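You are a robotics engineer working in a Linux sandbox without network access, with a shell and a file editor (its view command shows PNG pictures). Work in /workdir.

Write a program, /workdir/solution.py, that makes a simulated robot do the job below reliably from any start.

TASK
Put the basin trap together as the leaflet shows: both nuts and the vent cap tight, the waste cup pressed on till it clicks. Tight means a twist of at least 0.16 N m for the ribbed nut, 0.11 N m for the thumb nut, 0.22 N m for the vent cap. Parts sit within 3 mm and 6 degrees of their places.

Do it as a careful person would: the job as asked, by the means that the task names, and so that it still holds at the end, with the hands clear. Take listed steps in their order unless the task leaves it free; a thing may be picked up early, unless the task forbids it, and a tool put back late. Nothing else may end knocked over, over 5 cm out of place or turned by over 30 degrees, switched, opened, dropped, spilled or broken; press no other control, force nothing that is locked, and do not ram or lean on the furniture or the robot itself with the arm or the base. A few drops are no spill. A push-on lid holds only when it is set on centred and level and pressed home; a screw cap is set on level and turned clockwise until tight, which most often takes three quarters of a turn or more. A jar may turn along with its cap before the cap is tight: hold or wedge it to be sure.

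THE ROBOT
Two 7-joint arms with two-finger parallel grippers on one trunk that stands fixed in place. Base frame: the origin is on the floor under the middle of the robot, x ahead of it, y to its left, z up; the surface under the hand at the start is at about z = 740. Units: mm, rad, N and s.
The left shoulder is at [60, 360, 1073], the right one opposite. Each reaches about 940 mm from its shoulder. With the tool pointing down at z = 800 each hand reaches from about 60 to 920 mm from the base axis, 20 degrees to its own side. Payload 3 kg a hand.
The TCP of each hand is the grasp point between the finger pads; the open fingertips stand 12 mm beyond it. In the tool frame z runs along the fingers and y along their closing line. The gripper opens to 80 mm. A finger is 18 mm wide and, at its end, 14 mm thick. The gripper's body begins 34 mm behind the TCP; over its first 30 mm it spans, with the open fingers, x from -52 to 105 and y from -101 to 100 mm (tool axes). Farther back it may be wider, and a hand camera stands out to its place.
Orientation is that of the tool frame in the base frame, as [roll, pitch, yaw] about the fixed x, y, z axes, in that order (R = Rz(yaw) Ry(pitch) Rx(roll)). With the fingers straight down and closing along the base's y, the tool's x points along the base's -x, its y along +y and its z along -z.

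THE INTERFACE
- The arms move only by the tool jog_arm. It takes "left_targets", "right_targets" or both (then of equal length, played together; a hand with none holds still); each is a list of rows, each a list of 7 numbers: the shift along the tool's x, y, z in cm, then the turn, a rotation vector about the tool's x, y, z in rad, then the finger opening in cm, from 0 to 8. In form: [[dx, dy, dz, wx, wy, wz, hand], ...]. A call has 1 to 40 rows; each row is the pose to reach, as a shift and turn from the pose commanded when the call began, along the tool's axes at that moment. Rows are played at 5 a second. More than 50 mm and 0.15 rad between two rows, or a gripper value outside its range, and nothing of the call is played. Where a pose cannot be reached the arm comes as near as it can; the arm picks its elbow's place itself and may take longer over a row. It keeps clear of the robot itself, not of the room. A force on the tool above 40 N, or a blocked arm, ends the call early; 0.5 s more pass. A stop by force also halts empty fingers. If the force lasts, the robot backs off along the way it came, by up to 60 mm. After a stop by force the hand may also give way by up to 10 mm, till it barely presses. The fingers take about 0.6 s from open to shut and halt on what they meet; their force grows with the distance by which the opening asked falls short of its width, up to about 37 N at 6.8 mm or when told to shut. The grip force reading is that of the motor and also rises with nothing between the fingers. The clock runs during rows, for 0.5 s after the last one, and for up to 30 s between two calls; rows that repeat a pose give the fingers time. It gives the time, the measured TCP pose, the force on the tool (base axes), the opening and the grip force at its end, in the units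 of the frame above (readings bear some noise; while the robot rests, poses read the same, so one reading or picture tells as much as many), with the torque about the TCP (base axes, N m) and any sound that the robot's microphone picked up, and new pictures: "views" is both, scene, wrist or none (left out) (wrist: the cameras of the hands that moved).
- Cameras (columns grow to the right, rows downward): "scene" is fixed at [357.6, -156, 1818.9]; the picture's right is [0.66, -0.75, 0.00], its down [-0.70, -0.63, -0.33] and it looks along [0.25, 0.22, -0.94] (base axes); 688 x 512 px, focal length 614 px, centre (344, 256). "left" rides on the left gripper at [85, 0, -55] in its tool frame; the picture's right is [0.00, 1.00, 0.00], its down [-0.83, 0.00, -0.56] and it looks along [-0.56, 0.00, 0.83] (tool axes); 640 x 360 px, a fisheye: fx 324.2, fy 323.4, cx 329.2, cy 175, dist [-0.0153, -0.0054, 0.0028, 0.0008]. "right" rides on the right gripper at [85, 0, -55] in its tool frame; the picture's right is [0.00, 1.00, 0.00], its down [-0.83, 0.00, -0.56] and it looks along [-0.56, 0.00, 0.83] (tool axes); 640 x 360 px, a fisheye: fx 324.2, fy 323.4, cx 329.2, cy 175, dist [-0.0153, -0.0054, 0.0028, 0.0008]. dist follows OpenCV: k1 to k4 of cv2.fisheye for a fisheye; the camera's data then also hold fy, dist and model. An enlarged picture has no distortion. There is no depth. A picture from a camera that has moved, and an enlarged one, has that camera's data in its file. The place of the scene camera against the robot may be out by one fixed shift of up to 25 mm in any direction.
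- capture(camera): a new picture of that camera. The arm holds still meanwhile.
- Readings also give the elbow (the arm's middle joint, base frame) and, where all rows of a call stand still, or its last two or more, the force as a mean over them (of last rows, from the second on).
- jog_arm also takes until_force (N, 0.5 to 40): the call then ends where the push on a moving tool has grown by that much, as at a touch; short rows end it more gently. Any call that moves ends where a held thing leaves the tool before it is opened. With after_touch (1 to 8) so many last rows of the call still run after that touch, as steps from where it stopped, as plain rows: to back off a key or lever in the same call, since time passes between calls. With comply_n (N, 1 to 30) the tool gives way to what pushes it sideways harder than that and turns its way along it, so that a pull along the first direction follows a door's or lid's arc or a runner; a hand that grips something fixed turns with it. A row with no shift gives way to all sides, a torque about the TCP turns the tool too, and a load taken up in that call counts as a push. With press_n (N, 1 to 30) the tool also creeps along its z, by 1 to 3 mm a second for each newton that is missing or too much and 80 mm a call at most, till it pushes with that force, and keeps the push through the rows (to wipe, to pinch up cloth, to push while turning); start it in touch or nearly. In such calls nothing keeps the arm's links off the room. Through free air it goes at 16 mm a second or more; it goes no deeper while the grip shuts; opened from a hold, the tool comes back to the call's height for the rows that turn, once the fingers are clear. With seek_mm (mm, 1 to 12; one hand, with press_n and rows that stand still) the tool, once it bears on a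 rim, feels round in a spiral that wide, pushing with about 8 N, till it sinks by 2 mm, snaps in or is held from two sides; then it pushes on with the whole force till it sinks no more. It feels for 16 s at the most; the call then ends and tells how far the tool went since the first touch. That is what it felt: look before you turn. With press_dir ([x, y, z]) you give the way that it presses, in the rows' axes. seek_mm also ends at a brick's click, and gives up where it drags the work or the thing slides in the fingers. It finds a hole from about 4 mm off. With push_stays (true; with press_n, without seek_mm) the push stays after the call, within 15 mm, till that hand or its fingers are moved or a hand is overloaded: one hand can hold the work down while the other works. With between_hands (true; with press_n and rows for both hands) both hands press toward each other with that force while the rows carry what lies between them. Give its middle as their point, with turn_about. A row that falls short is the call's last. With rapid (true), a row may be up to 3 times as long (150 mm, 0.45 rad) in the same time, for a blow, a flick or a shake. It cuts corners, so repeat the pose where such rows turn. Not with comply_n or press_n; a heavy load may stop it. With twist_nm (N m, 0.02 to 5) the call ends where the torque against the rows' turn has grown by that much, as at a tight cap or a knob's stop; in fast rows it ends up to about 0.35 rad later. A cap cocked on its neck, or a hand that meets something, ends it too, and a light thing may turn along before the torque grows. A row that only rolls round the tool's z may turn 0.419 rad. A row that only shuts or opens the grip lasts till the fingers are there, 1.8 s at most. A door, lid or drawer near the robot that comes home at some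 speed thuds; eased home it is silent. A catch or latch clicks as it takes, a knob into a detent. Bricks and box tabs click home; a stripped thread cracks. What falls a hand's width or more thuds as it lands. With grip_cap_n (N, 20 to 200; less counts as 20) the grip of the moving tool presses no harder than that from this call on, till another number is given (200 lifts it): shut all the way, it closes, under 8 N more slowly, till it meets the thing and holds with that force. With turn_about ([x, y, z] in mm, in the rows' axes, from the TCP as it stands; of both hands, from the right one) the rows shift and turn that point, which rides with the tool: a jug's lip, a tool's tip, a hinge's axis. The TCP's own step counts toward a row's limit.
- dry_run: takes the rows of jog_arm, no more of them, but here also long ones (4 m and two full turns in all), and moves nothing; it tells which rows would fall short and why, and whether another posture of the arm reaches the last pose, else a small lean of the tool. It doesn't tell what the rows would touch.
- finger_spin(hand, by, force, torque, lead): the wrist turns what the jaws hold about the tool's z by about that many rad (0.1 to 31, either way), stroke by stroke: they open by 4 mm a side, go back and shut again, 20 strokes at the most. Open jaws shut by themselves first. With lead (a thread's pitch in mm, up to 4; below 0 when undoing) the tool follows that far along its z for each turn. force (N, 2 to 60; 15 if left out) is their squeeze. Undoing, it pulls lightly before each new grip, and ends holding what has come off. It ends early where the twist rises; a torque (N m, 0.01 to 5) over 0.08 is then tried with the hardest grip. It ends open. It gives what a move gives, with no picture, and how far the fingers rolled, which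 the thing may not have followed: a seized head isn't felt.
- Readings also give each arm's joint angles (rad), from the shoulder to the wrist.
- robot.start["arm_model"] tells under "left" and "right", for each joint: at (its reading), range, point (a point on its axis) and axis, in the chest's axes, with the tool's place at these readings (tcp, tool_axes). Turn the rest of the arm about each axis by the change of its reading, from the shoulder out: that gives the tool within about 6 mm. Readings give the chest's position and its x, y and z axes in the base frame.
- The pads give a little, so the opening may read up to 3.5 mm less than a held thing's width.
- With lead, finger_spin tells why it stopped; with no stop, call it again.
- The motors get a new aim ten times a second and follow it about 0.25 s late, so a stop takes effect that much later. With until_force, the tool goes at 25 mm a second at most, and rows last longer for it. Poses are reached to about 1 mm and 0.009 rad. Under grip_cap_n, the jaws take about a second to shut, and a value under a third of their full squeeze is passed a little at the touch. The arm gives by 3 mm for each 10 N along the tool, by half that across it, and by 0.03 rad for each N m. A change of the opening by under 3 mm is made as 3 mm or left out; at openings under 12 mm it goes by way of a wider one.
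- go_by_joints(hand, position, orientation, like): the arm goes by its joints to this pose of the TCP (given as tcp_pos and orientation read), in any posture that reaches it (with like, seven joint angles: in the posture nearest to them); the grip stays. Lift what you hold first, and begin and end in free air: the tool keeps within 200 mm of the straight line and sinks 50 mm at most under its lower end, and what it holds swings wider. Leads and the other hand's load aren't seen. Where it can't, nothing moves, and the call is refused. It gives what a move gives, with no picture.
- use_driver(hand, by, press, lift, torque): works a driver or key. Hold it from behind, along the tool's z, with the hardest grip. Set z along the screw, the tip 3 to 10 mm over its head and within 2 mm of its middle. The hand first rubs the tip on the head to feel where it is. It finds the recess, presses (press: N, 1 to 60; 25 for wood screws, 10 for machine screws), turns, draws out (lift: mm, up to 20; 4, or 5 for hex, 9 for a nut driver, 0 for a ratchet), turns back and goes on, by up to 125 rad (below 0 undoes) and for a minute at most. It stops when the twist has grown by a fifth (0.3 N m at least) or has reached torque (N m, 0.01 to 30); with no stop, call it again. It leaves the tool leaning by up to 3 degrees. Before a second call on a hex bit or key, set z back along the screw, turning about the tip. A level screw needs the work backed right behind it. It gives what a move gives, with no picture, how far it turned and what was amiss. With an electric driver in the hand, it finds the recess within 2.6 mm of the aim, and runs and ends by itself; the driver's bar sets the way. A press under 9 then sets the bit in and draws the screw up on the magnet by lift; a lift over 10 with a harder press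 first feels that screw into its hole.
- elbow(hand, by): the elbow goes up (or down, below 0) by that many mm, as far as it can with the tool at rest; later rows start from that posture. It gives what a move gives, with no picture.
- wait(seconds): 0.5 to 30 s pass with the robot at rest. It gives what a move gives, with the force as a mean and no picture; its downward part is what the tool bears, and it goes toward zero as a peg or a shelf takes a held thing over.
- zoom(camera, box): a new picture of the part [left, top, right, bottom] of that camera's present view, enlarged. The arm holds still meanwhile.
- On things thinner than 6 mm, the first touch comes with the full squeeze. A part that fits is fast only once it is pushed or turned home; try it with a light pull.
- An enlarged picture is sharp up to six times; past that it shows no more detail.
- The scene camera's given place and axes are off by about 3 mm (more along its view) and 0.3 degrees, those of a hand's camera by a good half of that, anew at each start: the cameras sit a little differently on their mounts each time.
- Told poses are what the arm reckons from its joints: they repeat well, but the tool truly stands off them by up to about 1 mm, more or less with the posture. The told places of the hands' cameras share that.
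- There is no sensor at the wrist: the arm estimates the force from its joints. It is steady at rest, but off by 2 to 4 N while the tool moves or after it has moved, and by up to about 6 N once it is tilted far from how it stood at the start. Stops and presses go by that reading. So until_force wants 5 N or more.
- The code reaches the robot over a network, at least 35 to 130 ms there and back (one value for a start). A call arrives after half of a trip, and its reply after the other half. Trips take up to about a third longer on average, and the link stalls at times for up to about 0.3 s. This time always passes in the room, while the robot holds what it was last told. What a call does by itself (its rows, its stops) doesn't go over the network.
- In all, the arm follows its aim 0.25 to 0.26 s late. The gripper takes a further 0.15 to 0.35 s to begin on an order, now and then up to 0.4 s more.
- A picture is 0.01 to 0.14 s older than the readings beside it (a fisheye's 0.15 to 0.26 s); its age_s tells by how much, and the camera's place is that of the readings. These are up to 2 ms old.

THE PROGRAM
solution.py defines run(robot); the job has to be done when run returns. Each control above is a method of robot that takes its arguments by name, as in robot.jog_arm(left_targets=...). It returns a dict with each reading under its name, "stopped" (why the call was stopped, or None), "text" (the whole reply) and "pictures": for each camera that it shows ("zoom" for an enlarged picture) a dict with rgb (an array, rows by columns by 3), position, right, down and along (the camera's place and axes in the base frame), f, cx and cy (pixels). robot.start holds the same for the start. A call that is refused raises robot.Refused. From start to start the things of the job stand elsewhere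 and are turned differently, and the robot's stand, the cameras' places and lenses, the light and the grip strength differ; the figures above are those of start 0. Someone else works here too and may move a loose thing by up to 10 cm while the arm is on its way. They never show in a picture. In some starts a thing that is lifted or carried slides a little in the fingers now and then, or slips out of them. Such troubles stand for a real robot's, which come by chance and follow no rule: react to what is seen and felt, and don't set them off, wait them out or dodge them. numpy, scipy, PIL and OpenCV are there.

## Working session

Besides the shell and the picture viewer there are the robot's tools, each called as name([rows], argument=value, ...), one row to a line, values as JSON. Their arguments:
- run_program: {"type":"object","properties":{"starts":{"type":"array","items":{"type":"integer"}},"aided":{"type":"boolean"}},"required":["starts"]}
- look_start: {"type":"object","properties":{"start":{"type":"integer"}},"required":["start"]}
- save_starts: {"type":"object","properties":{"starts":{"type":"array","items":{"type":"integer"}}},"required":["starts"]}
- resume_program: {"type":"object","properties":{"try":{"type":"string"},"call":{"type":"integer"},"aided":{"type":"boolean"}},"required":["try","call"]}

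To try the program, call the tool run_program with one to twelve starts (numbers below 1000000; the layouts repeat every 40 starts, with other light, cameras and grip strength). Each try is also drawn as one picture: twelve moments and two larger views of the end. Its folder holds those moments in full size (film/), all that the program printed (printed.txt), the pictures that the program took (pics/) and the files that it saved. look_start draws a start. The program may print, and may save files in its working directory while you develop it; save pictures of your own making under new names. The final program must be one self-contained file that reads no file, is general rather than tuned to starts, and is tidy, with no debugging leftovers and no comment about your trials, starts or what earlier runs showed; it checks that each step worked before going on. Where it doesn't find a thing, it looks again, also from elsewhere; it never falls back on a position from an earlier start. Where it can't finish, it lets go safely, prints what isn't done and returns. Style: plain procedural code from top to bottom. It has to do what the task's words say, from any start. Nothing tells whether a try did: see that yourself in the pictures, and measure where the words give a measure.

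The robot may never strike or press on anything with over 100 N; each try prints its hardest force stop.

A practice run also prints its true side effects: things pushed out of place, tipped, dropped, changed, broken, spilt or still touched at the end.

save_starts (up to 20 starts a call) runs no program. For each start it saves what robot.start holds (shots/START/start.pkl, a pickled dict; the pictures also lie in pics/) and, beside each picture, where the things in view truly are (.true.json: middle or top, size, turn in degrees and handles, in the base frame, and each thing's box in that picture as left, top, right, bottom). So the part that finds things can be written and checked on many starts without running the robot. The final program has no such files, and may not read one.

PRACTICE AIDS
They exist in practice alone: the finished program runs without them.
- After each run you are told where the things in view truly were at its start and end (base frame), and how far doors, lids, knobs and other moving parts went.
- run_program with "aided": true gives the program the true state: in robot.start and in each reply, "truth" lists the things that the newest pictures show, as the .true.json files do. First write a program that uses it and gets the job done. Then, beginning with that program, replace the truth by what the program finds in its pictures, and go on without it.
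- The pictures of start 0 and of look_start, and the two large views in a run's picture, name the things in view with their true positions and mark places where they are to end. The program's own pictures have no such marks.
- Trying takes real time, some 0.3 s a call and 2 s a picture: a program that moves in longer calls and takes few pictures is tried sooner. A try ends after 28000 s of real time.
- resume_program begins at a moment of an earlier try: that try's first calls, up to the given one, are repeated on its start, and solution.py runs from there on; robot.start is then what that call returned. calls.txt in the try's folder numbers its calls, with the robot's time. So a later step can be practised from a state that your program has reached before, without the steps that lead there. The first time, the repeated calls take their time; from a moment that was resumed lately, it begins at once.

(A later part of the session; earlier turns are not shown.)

```bash
cd /workdir; ls src dev data; wc -l src/*
```

```text
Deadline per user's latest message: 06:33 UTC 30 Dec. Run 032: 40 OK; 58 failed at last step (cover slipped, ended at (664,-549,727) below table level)
Cover landing on edge can SINK into the table slab (centre z 724-738, creeps 1 mm/s) - seen twice (025, 032_58). Thumb on layout 18 rolls only ~1 rad/stroke -> needs >4 finger_spin calls.
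dev/x_drop.py = drop-recovery harness (new API): dev/rs.sh TRY CALL < dev/x_drop.py, edit PLAN at top.
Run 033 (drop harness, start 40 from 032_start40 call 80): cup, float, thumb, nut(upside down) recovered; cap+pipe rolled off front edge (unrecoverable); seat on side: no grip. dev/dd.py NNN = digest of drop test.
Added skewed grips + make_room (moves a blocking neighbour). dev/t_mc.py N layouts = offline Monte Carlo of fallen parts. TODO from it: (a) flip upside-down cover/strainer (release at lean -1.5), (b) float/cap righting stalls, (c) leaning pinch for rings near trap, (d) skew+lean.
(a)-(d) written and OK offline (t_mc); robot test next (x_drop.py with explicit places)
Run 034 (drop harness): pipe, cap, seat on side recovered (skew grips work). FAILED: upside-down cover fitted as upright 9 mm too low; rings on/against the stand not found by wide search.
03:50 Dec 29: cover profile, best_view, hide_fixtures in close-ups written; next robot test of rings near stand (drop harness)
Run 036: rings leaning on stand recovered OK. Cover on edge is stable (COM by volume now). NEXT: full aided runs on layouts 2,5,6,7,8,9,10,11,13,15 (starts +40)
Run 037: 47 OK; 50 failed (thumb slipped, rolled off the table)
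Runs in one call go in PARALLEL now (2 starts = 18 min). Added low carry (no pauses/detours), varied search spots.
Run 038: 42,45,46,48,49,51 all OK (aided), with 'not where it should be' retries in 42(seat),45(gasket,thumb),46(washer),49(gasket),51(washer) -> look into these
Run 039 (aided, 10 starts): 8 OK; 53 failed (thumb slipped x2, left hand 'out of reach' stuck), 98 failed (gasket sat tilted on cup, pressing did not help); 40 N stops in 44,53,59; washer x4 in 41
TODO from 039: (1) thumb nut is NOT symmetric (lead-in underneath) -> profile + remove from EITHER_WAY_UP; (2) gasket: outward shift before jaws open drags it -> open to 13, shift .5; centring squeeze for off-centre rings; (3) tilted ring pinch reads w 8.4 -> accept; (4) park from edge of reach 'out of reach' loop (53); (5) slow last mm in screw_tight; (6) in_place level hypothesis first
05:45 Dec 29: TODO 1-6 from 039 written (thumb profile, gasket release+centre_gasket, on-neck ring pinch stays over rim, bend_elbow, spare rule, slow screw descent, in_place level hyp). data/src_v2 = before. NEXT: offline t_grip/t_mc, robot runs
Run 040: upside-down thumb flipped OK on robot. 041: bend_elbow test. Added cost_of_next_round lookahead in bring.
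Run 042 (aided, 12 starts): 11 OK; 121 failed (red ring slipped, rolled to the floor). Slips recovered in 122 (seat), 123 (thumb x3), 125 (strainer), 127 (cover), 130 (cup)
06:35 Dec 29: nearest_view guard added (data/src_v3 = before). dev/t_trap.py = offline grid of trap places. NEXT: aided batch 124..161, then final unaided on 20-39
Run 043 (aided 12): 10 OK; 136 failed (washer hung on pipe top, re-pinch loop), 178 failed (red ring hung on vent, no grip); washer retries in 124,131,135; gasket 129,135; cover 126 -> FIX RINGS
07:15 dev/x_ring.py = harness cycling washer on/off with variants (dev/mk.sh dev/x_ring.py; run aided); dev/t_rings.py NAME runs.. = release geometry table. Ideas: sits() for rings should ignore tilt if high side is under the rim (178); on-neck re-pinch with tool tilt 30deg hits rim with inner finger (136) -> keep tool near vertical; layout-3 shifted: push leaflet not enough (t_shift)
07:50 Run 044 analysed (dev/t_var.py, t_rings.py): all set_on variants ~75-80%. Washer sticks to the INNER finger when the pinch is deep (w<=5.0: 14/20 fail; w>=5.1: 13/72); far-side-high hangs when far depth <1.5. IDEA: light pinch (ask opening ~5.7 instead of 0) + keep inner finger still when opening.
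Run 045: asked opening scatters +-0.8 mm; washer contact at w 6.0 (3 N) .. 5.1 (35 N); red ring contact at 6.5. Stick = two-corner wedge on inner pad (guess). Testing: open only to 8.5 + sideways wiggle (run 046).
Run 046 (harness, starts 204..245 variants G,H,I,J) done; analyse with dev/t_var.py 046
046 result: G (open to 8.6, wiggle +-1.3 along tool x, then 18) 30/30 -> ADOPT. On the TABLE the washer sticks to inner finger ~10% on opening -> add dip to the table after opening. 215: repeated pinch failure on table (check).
data:
fixtures.pkl
shift1.txt
src_v1
src_v2
src_v3
src_v4
survey_0.pkl
survey_1.pkl
survey_10.pkl
survey_11.pkl
survey_12.pkl
survey_13.pkl
survey_14.pkl
survey_15.pkl
survey_16.pkl
survey_17.pkl
survey_18.pkl
survey_19.pkl
survey_2.pkl
survey_3.pkl
survey_4.pkl
survey_5.pkl
survey_6.pkl
survey_7.pkl
survey_8.pkl
survey_9.pkl

dev:
base0.py
cal.py
calls.py
dbg.py
dd.py
dig.py
ed.py
exp.py
lint.py
log.py
mk.sh
rs.sh
sheet.py
t_bias.py
t_col.py
t_fall.py
t_fit.py
t_grip.py
t_hold.py
t_hold2.py
t_hold3.py
t_l3.py
t_mc.py
t_ortho.py
t_parts.py
t_rings.py
t_shift.py
t_slips.py
t_sur.py
t_trap.py
t_var.py
util.py
x_drop.py
x_ring.py

src:
10_shapes.py
20_fit.py
30_motion.py
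40_survey.py
50_reach.py
60_look.py
65_search.py
70_take.py
80_mount.py
  200 src/10_shapes.py
  151 src/20_fit.py
  186 src/30_motion.py
  225 src/40_survey.py
  231 src/50_reach.py
  121 src/60_look.py
   88 src/65_search.py
  370 src/70_take.py
  296 src/80_mount.py
 1868 total
```

```bash
cd /workdir; diff -ru data/src_v4 src
```

```text
diff -ru data/src_v4/30_motion.py src/30_motion.py
--- data/src_v4/30_motion.py	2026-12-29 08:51:57.621285773 +0000
+++ src/30_motion.py	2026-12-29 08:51:57.656130802 +0000
@@ -161,6 +161,11 @@
     picture['hidden'] = finger_mask(picture, arm['at'], arm['axes'], arm['width'])
     if points[:, 2].min() < TABLE + 40 and not arm['holds']:
         hide_fixtures(picture, points[:, 2].max() - TABLE)
+        middle, eye = points.mean(0)[:2], picture['position'][:2]
+        for name, (foot, axis) in PARTS.items():
+            place = middle_of(name, foot, axis)[:2]
+            if np.linalg.norm(place - middle) > 15 and np.linalg.norm(place - eye) < np.linalg.norm(middle - eye):
+                paint_hull(picture['hidden'], picture, hull_points(name, foot, axis))
     return picture
 
 
diff -ru data/src_v4/50_reach.py src/50_reach.py
--- data/src_v4/50_reach.py	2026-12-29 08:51:57.621464128 +0000
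+++ src/50_reach.py	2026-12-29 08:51:57.656462936 +0000
@@ -119,6 +119,13 @@
     return kept
 
 
+def share_in_view(hand, ats, axes, points, field):
+    """For each of these tool poses, the share of the points that the hand's camera sees over what stands about."""
+    eyes = ats + axes @ ARMS[hand]['lens']['position']
+    rays = points + (eyes[:, None, None] - points) * np.linspace(0.08, 0.8, 16)[:, None, None]
+    return (rays[..., 2] > field[cells_of(rays)]).all(1).mean(1)
+
+
 def ease(hand, ats, axes, tool, field, floor, least_spare=4.0):
     """How well the arm stands at each of these tool poses; below 0 it can't, or it comes too near something."""
     (joints, leeway), spare = elbow_up(hand, ats, axes), within_reach(hand, ats, axes)[1]
diff -ru data/src_v4/65_search.py src/65_search.py
--- data/src_v4/65_search.py	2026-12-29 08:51:57.621515058 +0000
+++ src/65_search.py	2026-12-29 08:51:57.657654769 +0000
@@ -45,13 +45,11 @@
 def best_view(name, foot, axis):
     """The pose from which a hand sees most of a loose part, from as near as may be; None if no hand gets over it."""
     points, field, poses = hull_points(name, foot, axis), heights(PARTS), []
-    for hand, arm in ARMS.items():
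+    for hand in ARMS:
         for rise in (45, 85, 125, 165):
             at = np.r_[middle_of(name, foot, axis)[:2], points[:, 2].max() + rise]
             for pose in (pose for pose in poses_over(hand, at, tool_points(80), field, TABLE, -20) if pose.ease >= 0):
-                eye = pose.at + pose.axes @ arm['lens']['position']
-                rays = points + (eye - points) * np.linspace(0.08, 0.8, 20)[:, None, None]
-                share = (rays[..., 2] > field[cells_of(rays)]).all(0).mean()
+                share = share_in_view(hand, pose.at[None], pose.axes[None], points, field)[0]
                 poses.append(pose._replace(ease=pose.ease + 30 * share + (165 - rise) / 10))
     return easiest(poses)
 
diff -ru data/src_v4/70_take.py src/70_take.py
--- data/src_v4/70_take.py	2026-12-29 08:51:57.621413692 +0000
+++ src/70_take.py	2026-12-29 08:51:57.657835791 +0000
@@ -61,15 +61,15 @@
     frames = np.array([tool_axes(yaw, lean) for lean in leans for yaw in yaws])
     if grip_width(name, axis, frames[0][:, 1]) > 70:
         return []
-    if name in RINGS and not upright(axis):
-        shares = np.linspace(0, max(1 - 0.35 * on_neck(name, foot) / tilt_of(axis), 0), 5)
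-        frames = np.vstack([swing(UP, unit(axis * share + UP * (1 - share))) @ frames for share in shares])
+    if name in RINGS and not upright(axis) and not on_neck(name, foot):
+        frames = np.vstack([swing(UP, unit(axis * share + UP * (1 - share))) @ frames for share in np.linspace(0, 1, 5)])
     ats = np.array([grip_place(name, foot, axis, axes, *shift) for axes in frames])
     field, floor = heights(parts, [name]), min(ground(foot), hull_points(name, foot, axis)[:, 2].min() + 3)
     if on_neck(name, foot):
         field, floor = heights(parts, neck_and_parts(name)), TABLE
         field[field < PARTS[STEPS[name].neck][0][2] + 1] = TABLE
     merits = ease(hand, ats, frames, tool_points(open_for(name, axis, frames[0][:, 1]) + 4), field, floor)
+    merits -= 6 * (1 - share_in_view(hand, ats + UP * 30, frames, hull_points(name, foot, axis)[::7], field))
     if name in RINGS:
         merits -= 15 * (1 + frames[..., 2] @ axis)
     else:
@@ -186,11 +186,27 @@
     raise Trouble(f"the {TITLE[holds['name']]} is not to be made out in the fingers")
 
 
+def loosen(robot, hand):
+    """Opens the jaws from a thin ring by only as much as frees it, and rubs it off the finger inside it, where it may cling.
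+
+    On a neck the hand goes from side to side for that, on the table down."""
+    arm = ARMS[hand]
+    at, axes, foot = arm['aim'], arm['axes'], load_pose(hand)[0]
+    name, arm['holds'] = arm['holds']['name'], None
+    move(robot, hand, at, axes, GRIP[name][1] + 3.6, rest=6)
+    if on_neck(name, foot):
+        follow(robot, hand, [(at + axes[:, 0] * 1.3 * side, axes) for side in (1, 1, -1, -1, 1, 1, -1, -1, 0)])
+    else:
+        move(robot, hand, at - UP * 6, axes, step=2, until_force=6)
+
+
 def let_go(robot, hand, rise):
     """Opens the jaws a little and draws the hand up by so many mm. A finger inside the gasket keeps off the cup's stud."""
-    arm = ARMS[hand]
-    holds, arm['holds'] = arm['holds'], None
+    arm, holds = ARMS[hand], ARMS[hand]['holds']
     at, axes, name = arm['at'], arm['axes'], holds and holds['name']
+    if HOOK.get(name):
+        loosen(robot, hand)
+    arm['holds'] = None
     move(robot, hand, at, axes, RELEASE.get(name, arm['width'] + 13), rest=6)
     if name == 'gasket':
         at = at - axes[:, 1] * np.sign(holds['foot'][1])
diff -ru data/src_v4/80_mount.py src/80_mount.py
--- data/src_v4/80_mount.py	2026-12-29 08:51:57.621570465 +0000
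+++ src/80_mount.py	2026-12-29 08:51:57.655674622 +0000
@@ -14,7 +14,7 @@
     (foot, axis), step = PARTS[name], STEPS[name]
     off, tilt = foot - PARTS[step.neck][0], tilt_of(axis)
     centred = np.hypot(*off[:2]) < (8 if name == 'gasket' else 4.5)
-    return centred and tilt < 0.3 and off[2] + RADIUS[name] * np.sin(tilt) < step.set_on + 3
+    return centred and (tilt < 0.3 or name in RINGS) and off[2] + RADIUS[name] * np.sin(tilt) < step.set_on + 3
 
 
 def set_on(robot, hand, name):
@@ -79,6 +79,16 @@
     move(robot, hand, at + UP * 45, axes, step=10)
 
 
+def settle_ring(robot, hand, name):
+    """Pushes down a ring that has jammed on its neck: from two directions, both slanting to the way it is tilted."""
+    foot, axis = PARTS[name]
+    first = (np.arctan2(axis[1], axis[0]) + np.pi / 4 - easy_yaw(hand, foot)) % (np.pi / 2)
+    for yaw in (first, first - np.pi / 2) if name == 'gasket' else ():
+        centre_gasket(robot, hand, yaw)
+    for yaw in (first - np.pi / 2, first):
+        press_down(robot, hand, name, yaw, 2 * BORE[name] + 2, HEIGHT[name], 6)
+
+
 def nearest_view(name):
     """The pose over a part's place for the hand that is nearer to it, of those that get there."""
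     home = home_of(name)
@@ -236,10 +246,8 @@
     if name in LAST_SEEN:
         search(robot, name)
     if sits(name):
-        for yaw in (0, 1.57) if name == 'gasket' else ():
-            centre_gasket(robot, nearest_view(name).hand, yaw)
-        for yaw in (0, 1.57) if name in RINGS else ():
-            press_down(robot, nearest_view(name).hand, name, yaw, 2 * BORE[name] + 2, HEIGHT[name], 6)
+        if name in RINGS:
+            settle_ring(robot, nearest_view(name).hand, name)
         if finish(robot, name):
             return
         LAST_SEEN[name] = PARTS[name][0]
```

```bash
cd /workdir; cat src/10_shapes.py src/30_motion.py
```

```text
"""Puts the basin trap together as the leaflet shows. Units: mm, rad, N."""
from collections import namedtuple

import cv2
import numpy as np
from scipy.optimize import least_squares, linear_sum_assignment
from scipy.spatial.transform import Rotation

UP = np.array([0.0, 0.0, 1.0])
TABLE = 740.0
CHANCE = np.random.default_rng(0)


# ---------------------------------------------------------------- the parts

def ring_profile(inner, outer, height, inner_bevel, outer_bevel):
    a, b = inner_bevel, outer_bevel
    return [(inner + a, 0), (outer - b, 0), (outer, b), (outer, height - b), (outer - b, height),
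            (inner + a, height), (inner, height - a), (inner, a)]


# Every part is round. Its half section is a list of (radius, height over its foot).
# The two necks of the trap body count their heights from their rims.
PROFILE = {
    'pipe': [(13.35, 0), (15, 0), (15.95, 1), (15.95, 56.1), (16, 56.1), (16, 62), (15.95, 62), (15.95, 84),
             (15, 85), (13.35, 85)],
    'washer': ring_profile(16.5, 20.65, 8, 1.0, 0.8),
    'nut': [(22.7, 0), (25.9, 0), (25.9, 23.8), (24.7, 25), (16.75, 25), (16.75, 22.5), (21.4, 22.5), (21.4, 1.3)],
    'ring': ring_profile(18.55, 23.4, 5, 1.3, 1.3),
    'seat': [(0, 0), (10.8, 0), (12, 1.2), (12, 14.3), (15.95, 14.3), (15.95, 22), (14.95, 23), (9.65, 23), (8.45, 21.8),
             (8.45, 3), (0, 3)],
    'float': [(0, 0), (7.1, 0), (8, 0.9), (8, 15), (7.1, 15.9), (6, 15.9), (6, 31.8), (5.15, 32.7), (0, 32.7)],
    'cap': [(19.65, 0), (22.75, 0), (22.75, 39.5), (21.5, 40.8), (0, 40.8), (0, 38), (18.4, 38), (18.4, 1.25)],
    'cup': [(16.5, 0), (20.4, 0), (20.4, 35.8), (28.3, 35.8), (28.3, 39.2), (20.4, 39.2), (20.4, 43.3), (19.4, 44.3),
            (17.35, 44.3), (17.35, 26), (4.5, 26), (4.5, 42.7), (3, 42.7), (3, 66.5), (2, 67.5), (0, 67.5), (0, 22),
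            (16.5, 22)],
    'gasket': ring_profile(20.9, 28.3, 6, 1.0, 0.4),
    'strainer': [(3.6, 0), (28.3, 0), (28.3, 2), (27.3, 3), (8, 3), (8, 11), (3.6, 11)],
    'thumb': [(4.35, 0), (11.85, 0), (12.35, 0.6), (12.35, 11), (11.35, 12), (3.7, 12), (3.35, 11.65), (3.35, 1)],
    'cover': [(15, 0), (16.4, 0), (17.15, 0.8), (17.15, 11.6), (26.9, 11.6), (26.9, 16.25), (18, 18.8), (9, 20.4), (0, 21),
              (0, 11.6), (13.5, 11.6), (13.5, 1.5)],
    'inlet': [(16.4, -40), (20.85, -40), (20.85, -1), (19.85, 0), (17.9, 0), (16.4, -1.5)],
    'vent': [(12.5, -45), (20.85, -45), (20.85, -22), (23.35, -22), (23.35, -18), (17.95, -18), (17.95, -1.2),
             (16.75, 0), (13.7, 0), (12.5, -1.2)],
}
RADIUS = {name: max(r for r, z in section) for name, section in PROFILE.items()}
BORE = {name: min(r for r, z in section) for name, section in PROFILE.items()}
HEIGHT = {name: max(z for r, z in section) for name, section in PROFILE.items()}
RINGS = ('washer', 'ring', 'gasket')
TITLE = {'pipe': 'inlet pipe', 'washer': 'blue washer', 'nut': 'ribbed nut', 'ring': 'red ring', 'seat': 'valve seat',
         'float': 'valve float', 'cap': 'vent cap', 'cup': 'waste cup', 'gasket': 'black gasket', 'strainer': 'strainer',
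         'thumb': 'thumb nut', 'cover': 'drain cover', 'inlet': 'inlet neck', 'vent': 'vent neck'}

# The leaflet's steps in their order. Each gives the part's neck and what it is aimed at, then three heights of its
# foot over the neck's rim: where it is clear of everything, where the hand brings it, and where it ends.
Step = namedtuple('Step', 'neck guide clear set_on home')
STEPS = {
    'pipe': Step('inlet', 'inlet', 0, -30.5, -30.5),
    'washer': Step('inlet', 'pipe', 54.5, 52.5, 0),
    'nut': Step('inlet', 'pipe', 54.5, -4.5, -13.5),
    'ring': Step('vent', 'vent', 0, -1.2, -18),
    'seat': Step('vent', 'vent', 0, -14.3, -14.3),
    'float': Step('vent', 'seat', 8.7, -11.5, -11),
    'cap': Step('vent', 'seat', 22.5, -2.4, -12),
    'cup': Step('inlet', 'pipe', 54.5, 36.4, 35.1),
    'gasket': Step('inlet', 'cup', 102.6, 78, 74.3),
    'strainer': Step('inlet', 'cup', 102.6, 80.4, 80.4),
    'thumb': Step('inlet', 'cup', 102.6, 96.7, 91.8),
    'cover': Step('inlet', 'thumb', 104, 92, 92),
}
# The height of the fingertips over a part's foot and the opening that the jaws then read. Rings are held by their wall.
GRIP = {'pipe': (62, 31.2), 'washer': (1.6, 5), 'nut': (17, 50.7), 'ring': (1.4, 5.5), 'seat': (15.5, 31.2),
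        'float': (22, 10.6), 'cap': (22, 45.5), 'cup': (28, 55.6), 'gasket': (1.4, 7.8), 'strainer': (4, 14.8),
        'thumb': (2.2, 23.6), 'cover': (5, 52.4)}
# A part that has fallen over is gripped where it is widest, so far over its foot.
WAIST = {'pipe': 60, 'nut': 15, 'seat': 18, 'float': 14, 'cap': 22, 'cup': 37.5, 'strainer': 3, 'thumb': 9, 'cover': 13.5}
# The twist to which the threads are turned (N m), well over what counts as tight, and their pitch.
THREADS = {'nut': (0.3, 3), 'cap': (0.36, 3), 'thumb': (0.2, 1)}
# A ring is tipped by so much as it goes on, so that its far side hooks over first.
HOOK = {'washer': 0.11, 'ring': 0.11, 'gasket': 0.0}
# The jaws open so far to let go of a ring.
RELEASE = {'washer': 18, 'ring': 17, 'gasket': 13}
FINGERTIP = 12.3
PALM = 34.0


def steps_before(name):
    return list(STEPS)[:list(STEPS).index(name)]


# ---------------------------------------------------------------- geometry

def unit(v):
    return v / np.maximum(np.linalg.norm(v, axis=-1, keepdims=True), 1e-9)


def turn(vector):
    return Rotation.from_rotvec(vector).as_matrix()


def angle_between(a, b):
    return float(np.arccos(np.clip(a @ b, -1, 1)))


def swing(a, b):
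    """The shortest turn that takes the direction a to b."""
    normal = np.cross(a, b)
    if np.linalg.norm(normal) < 1e-6:
        normal = np.cross(a, [0.6, 0.8, 0.0])
    return turn(unit(normal) * angle_between(a, b))


def circle(radius, height, count):
    a = (np.arange(count) + 0.5) * 2 * np.pi / count
    return np.c_[radius * np.cos(a), radius * np.sin(a), np.full(count, float(height))]


def hull_points(name, foot, axis, above=-99):
    """Points on the rims of a part that stands with its foot and axis as given."""
    local = np.vstack([circle(r, max(z, above), 20) for r, z in PROFILE[name]])
    return foot + local @ swing(UP, axis).T


def skin(name):
    """Circles on a part's surface, about a millimetre apart."""
    section = np.array(PROFILE[name], float)
    return np.array([circle(*(a + (b - a) * s), 20) for a, b in zip(section, np.roll(section, -1, 0))
                     for s in np.arange(0, 1, 1 / np.ceil(np.linalg.norm(b - a)))])


SKIN = {name: skin(name) for name in PROFILE}


def resting_tilts(name):
    """For each degree of tilt, the tilt (rad) at which a part comes to rest when it is let go so on the table."""
    rims, tilts = SKIN[name][:, 0], np.radians(np.arange(181))
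    radii = np.hypot(rims[:, 0], rims[:, 1])
    moments = cv2.moments(np.float32(PROFILE[name]))
    middle = moments['m11'] / moments['m10']
    height = (np.outer(np.sin(tilts), radii) + np.outer(np.cos(tilts), middle - rims[:, 2])).max(1)
    lower = np.array([max(k - 3, 0) + height[max(k - 3, 0):k + 4].argmin() for k in range(181)])
    for _ in range(7):
        lower = lower[lower]
    return tilts[lower]


RESTS = {name: resting_tilts(name) for name in STEPS}


def tilt_of(axis):
    return angle_between(axis, UP)


def upright(axis):
    return tilt_of(axis) < 0.15


def on_its_side(axis):
    return np.hypot(*axis[:2]) > 0.15


def level(axis):
    return abs(axis[2]) > np.cos(0.04)


def leaning(tilt, towards):
    """The axis of a part that is tilted so far in this direction."""
    return np.array([np.sin(tilt) * np.cos(towards), np.sin(tilt) * np.sin(towards), np.cos(tilt)])


def middle_of(name, foot, axis):
    return foot + axis * HEIGHT[name] / 2


def laid(name, place, axis):
    """The foot of a part with this axis that lies on the level of a place, with its middle over it."""
    foot = place - axis * HEIGHT[name] / 2
    return foot + UP * (place[2] - hull_points(name, foot, axis)[:, 2].min())


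def project(picture, points):
    """The pixels at which a picture shows points of the base frame."""
    d = (points - picture['position']) @ np.array([picture['right'], picture['down'], picture['along']]).T
    x, y, z = d[..., 0], d[..., 1], d[..., 2]
    if picture.get('model') == 'fisheye':
        r = np.maximum(np.hypot(x, y), 1e-6)
        t = np.arctan2(r, z)
        scale = t * np.polyval([*picture['dist'][::-1], 1], t * t) / r
    else:
        scale = 1 / np.maximum(z, 1e-3)
    return np.stack([picture['cx'] - 0.5 + picture['f'] * x * scale,
                     picture['cy'] - 0.5 + picture.get('fy', picture['f']) * y * scale], -1)


def paint_hull(mask, picture, points):
    if ((points - picture['position']) @ picture['along']).min() > 1 or picture.get('model') == 'fisheye':
        pixels = np.clip(project(picture, points), -5000, 5000).round().astype(np.int32)
        cv2.fillConvexPoly(mask, cv2.convexHull(pixels), 1)


# ---------------------------------------------------------------- moving and looking

ARMS = {hand: {'bias': np.zeros(3), 'lens_shift': np.zeros(3), 'opening': 80.0, 'holds': None}
        for hand in ('left', 'right')}
FIXTURES = {}  # trap, board and leaflet: (middle of the foot, yaw)
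PARTS = {}  # the necks, and each part that has been seen and isn't held: (foot, axis)
LAST_SEEN = {}  # each part whose place is in doubt: where to look for it first
MOUNTED = []
PUSHED = []
CLICKS = []


class Trouble(Exception):
    """A step did not go as it should."""


def note(reply):
    """Keeps the readings of a reply."""
    for hand, arm in ARMS.items():
        if hand + '_tcp_pos' in reply:
            at = reply[hand + '_tcp_pos'] + arm['bias']
            if np.linalg.norm(at - arm.get('at', 0)) > 0.3:
                arm['aim'] = at
            arm['at'] = at
            arm['axes'] = Rotation.from_euler('xyz', reply[hand + '_orientation']).as_matrix()
            arm['width'] = reply[hand + '_width']
            arm['force'] = np.array(reply[hand + '_ft_force'], float)
            arm['joints'] = np.array(reply[hand + '_joint angles'], float)
    if 'snap' in str(reply.get('heard')) or 'click' in str(reply.get('heard')):
        CLICKS.append(reply['heard'])
    return reply


def read_start(robot):
    note(robot.start)
    for hand, arm in ARMS.items():
        lens = {key: value for key, value in robot.start['pictures'][hand].items() if key != 'rgb'}
        for key in ('right', 'down', 'along'):
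            lens[key] = lens[key] @ arm['axes']
        lens['position'] = (lens['position'] - arm['at']) @ arm['axes']
        model = {key: np.array(value, float) for key, value in robot.start['arm_model'][hand].items()}
        for key in ('point', 'axis', 'tcp', 'tool_axes'):
            model[key] = model[key] @ robot.start['chest axes']
        for key in ('point', 'tcp'):
            model[key] += robot.start['chest position']
        arm.update(model=model, shoulder=model['point'][0], lens=lens)


def tool_axes(yaw, lean=0.0):
    """Fingers down. At yaw 0 the camera is on the robot's side; a lean above 0 swings the fingertips away from it."""
    return turn(UP * yaw) @ np.diag([-1.0, 1.0, -1.0]) @ turn([0, -lean, 0])


def bearing(hand, at):
    """The direction in which points lie from the hand's shoulder."""
    offset = at - ARMS[hand]['shoulder']
    return np.arctan2(offset[..., 1], offset[..., 0])


def easy_yaw(hand, at):
    """The yaw of a tool over this point that has the wrist in the middle of its range."""
    model = ARMS[hand]['model']
    return bearing(hand, at) - model['axis'][6] @ model['tool_axes'][2] * model['range'][6].mean()


def heading(hand, at, axes):
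    """The tool's yaw, counted so that it runs on without a jump over the whole range of the wrist."""
    middle = easy_yaw(hand, at)
    return middle + (np.arctan2(-axes[..., 0, 1], axes[..., 1, 1]) - middle + np.pi) % (2 * np.pi) - np.pi


def poses_between(hand, start, end, step):
    """Tool poses along a straight line, so many mm apart at most. The wrist turns the way that is open to it."""
    yaw = heading(hand, *end) - heading(hand, *start)
    tip = Rotation.from_matrix(start[1].T @ turn(-UP * yaw) @ end[1]).as_rotvec()
    count = int(max(np.linalg.norm(end[0] - start[0]) / step, (abs(yaw) + np.linalg.norm(tip)) / 0.14)) + 1
    return [(start[0] + (end[0] - start[0]) * s, turn(UP * yaw * s) @ start[1] @ turn(tip * s))
            for s in np.arange(1, count + 1) / count]


def follow(robot, hand, poses, **options):
    """Takes the tool through these poses, one a row. Gives the reason if it was stopped on the way.

    Rows count from the pose last commanded (the aim), round which the measured one scatters."""
    arm = ARMS[hand]
    while poses:
        turned = np.cumsum([np.linalg.norm(a[1] - b[1]) for a, b in zip([(0, arm['axes'])] + poses, poses)])
        count = min(np.searchsorted(turned, 4.0), 40)
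        batch, poses = poses[:count], poses[count:]
        rows = [[*map(float, (at - arm['aim']) @ arm['axes'] / 10),
                 *map(float, Rotation.from_matrix(arm['axes'].T @ axes).as_rotvec()), arm['opening'] / 10]
                for at, axes in batch]
        reply = note(robot.jog_arm(**{hand + '_targets': rows}, **{key: value for key, value in options.items() if value}))
        if arm['holds'] and ('left the tool' in (reply['stopped'] or '') or arm['width'] < 0.4 * arm['holds']['width']):
            raise lost(hand)
        miss = arm['at'] - batch[-1][0]
        if reply['stopped'] or ('out of reach' in reply['text'] and np.linalg.norm(miss) > 4):
            return reply['stopped'] or 'out of reach'
        if np.linalg.norm(miss) < 2.5:
            arm['aim'] = batch[-1][0] + 0.35 * miss


def lost(hand):
    """Notes that a part has slipped out of a hand, and gives the trouble to raise."""
    arm = ARMS[hand]
    name, arm['holds'] = arm['holds']['name'], None
    LAST_SEEN[name] = arm['at']
    return Trouble(f'the {TITLE[name]} slipped out of the fingers')


def move(robot, hand, at=None, axes=None, opening=None, step=30.0, rest=0, **options):
    """Moves the tool in a straight line by so many mm a row, then rests for some rows. Gives the reason of a stop."""
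    arm = ARMS[hand]
    goal = arm['at'] if at is None else at, arm['axes'] if axes is None else axes
    if opening is not None:
        arm['opening'] = float(np.clip(opening, 0, 80))
    return follow(robot, hand, poses_between(hand, (arm['at'], arm['axes']), goal, step) + [goal] * rest, **options)


def load_pose(hand):
    """The foot and the axis of the part that a hand holds."""
    arm = ARMS[hand]
    return arm['at'] + arm['axes'] @ arm['holds']['foot'], arm['axes'] @ arm['holds']['axis']


def hand_camera(hand):
    """The data of a hand's camera where it is now."""
    arm = ARMS[hand]
    camera = dict(arm['lens'], position=arm['at'] + arm['axes'] @ (arm['lens']['position'] + arm['lens_shift']))
    for key in ('right', 'down', 'along'):
        camera[key] = arm['axes'] @ camera[key]
    return camera


def box_corners(x, y, z):
    return np.array([(a, b, c) for a in x for b in y for c in z], float)


def finger_mask(picture, at, axes, width):
    """What a hand's own fingers cover in its picture."""
    mask, gap = np.zeros(picture['rgb'].shape[:2], np.uint8), width / 2
    pad = box_corners((-10.5, 10.5), (gap - 1.5, gap + 16), (-12, 12.5))
    shank = np.vstack([box_corners((-11, 11), (gap + 5, gap + 17), [-10]),
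                       box_corners((-12, 12), (gap + 14, gap + 29), [-36])])
    for side in (-1, 1):
        for corners in (pad, shank):
            paint_hull(mask, picture, at + (corners * [1, side, 1]) @ axes.T)
    return mask


def close_up(robot, hand, points, margin):
    """An enlarged picture of these points with so many mm round them; what stands before them is marked as hidden."""
    arm, camera = ARMS[hand], hand_camera(hand)
    pixels = project(camera, points)
    border = margin * camera['f'] / np.linalg.norm(points.mean(0) - camera['position'])
    low, high = np.maximum(pixels.min(0) - border, 0), np.minimum(pixels.max(0) + border, [640, 360])
    if (high - low).min() < 12:
        raise Trouble('the place is out of view')
    picture = dict(robot.zoom(camera=hand, box=[int(v) for v in (*low, *high)])['pictures']['zoom'])
    picture['position'] = picture['position'] + arm['axes'] @ arm['lens_shift'] + arm['bias']
    picture['hidden'] = finger_mask(picture, arm['at'], arm['axes'], arm['width'])
    if points[:, 2].min() < TABLE + 40 and not arm['holds']:
        hide_fixtures(picture, points[:, 2].max() - TABLE)
        middle, eye = points.mean(0)[:2], picture['position'][:2]
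        for name, (foot, axis) in PARTS.items():
            place = middle_of(name, foot, axis)[:2]
            if np.linalg.norm(place - middle) > 15 and np.linalg.norm(place - eye) < np.linalg.norm(middle - eye):
                paint_hull(picture['hidden'], picture, hull_points(name, foot, axis))
    return picture


def stack_under(name, foot):
    """The neck and the mounted parts that share this part's place, each with the height of its foot over this one's."""
    return [(other, PARTS[other][0][2] - foot[2]) for other in ('inlet', 'vent', *MOUNTED)
            if other != name and np.linalg.norm((PARTS[other][0] - foot)[:2]) < 10]


def measure(robot, hand, name, foot, axis=UP, sideways=3.0, above=-12, **search):
    """The fit of a part or a neck to an enlarged picture."""
    holds = ARMS[hand]['holds']
    picture = close_up(robot, hand, hull_points(name, foot, axis, above), sideways + 3)
    if holds and holds['name'] != name:
        paint_hull(picture['hidden'], picture, hull_points(holds['name'], *load_pose(hand)))
    return fit_part(picture, name, foot, axis, sideways, above=above, stack=stack_under(name, foot), **search)
```

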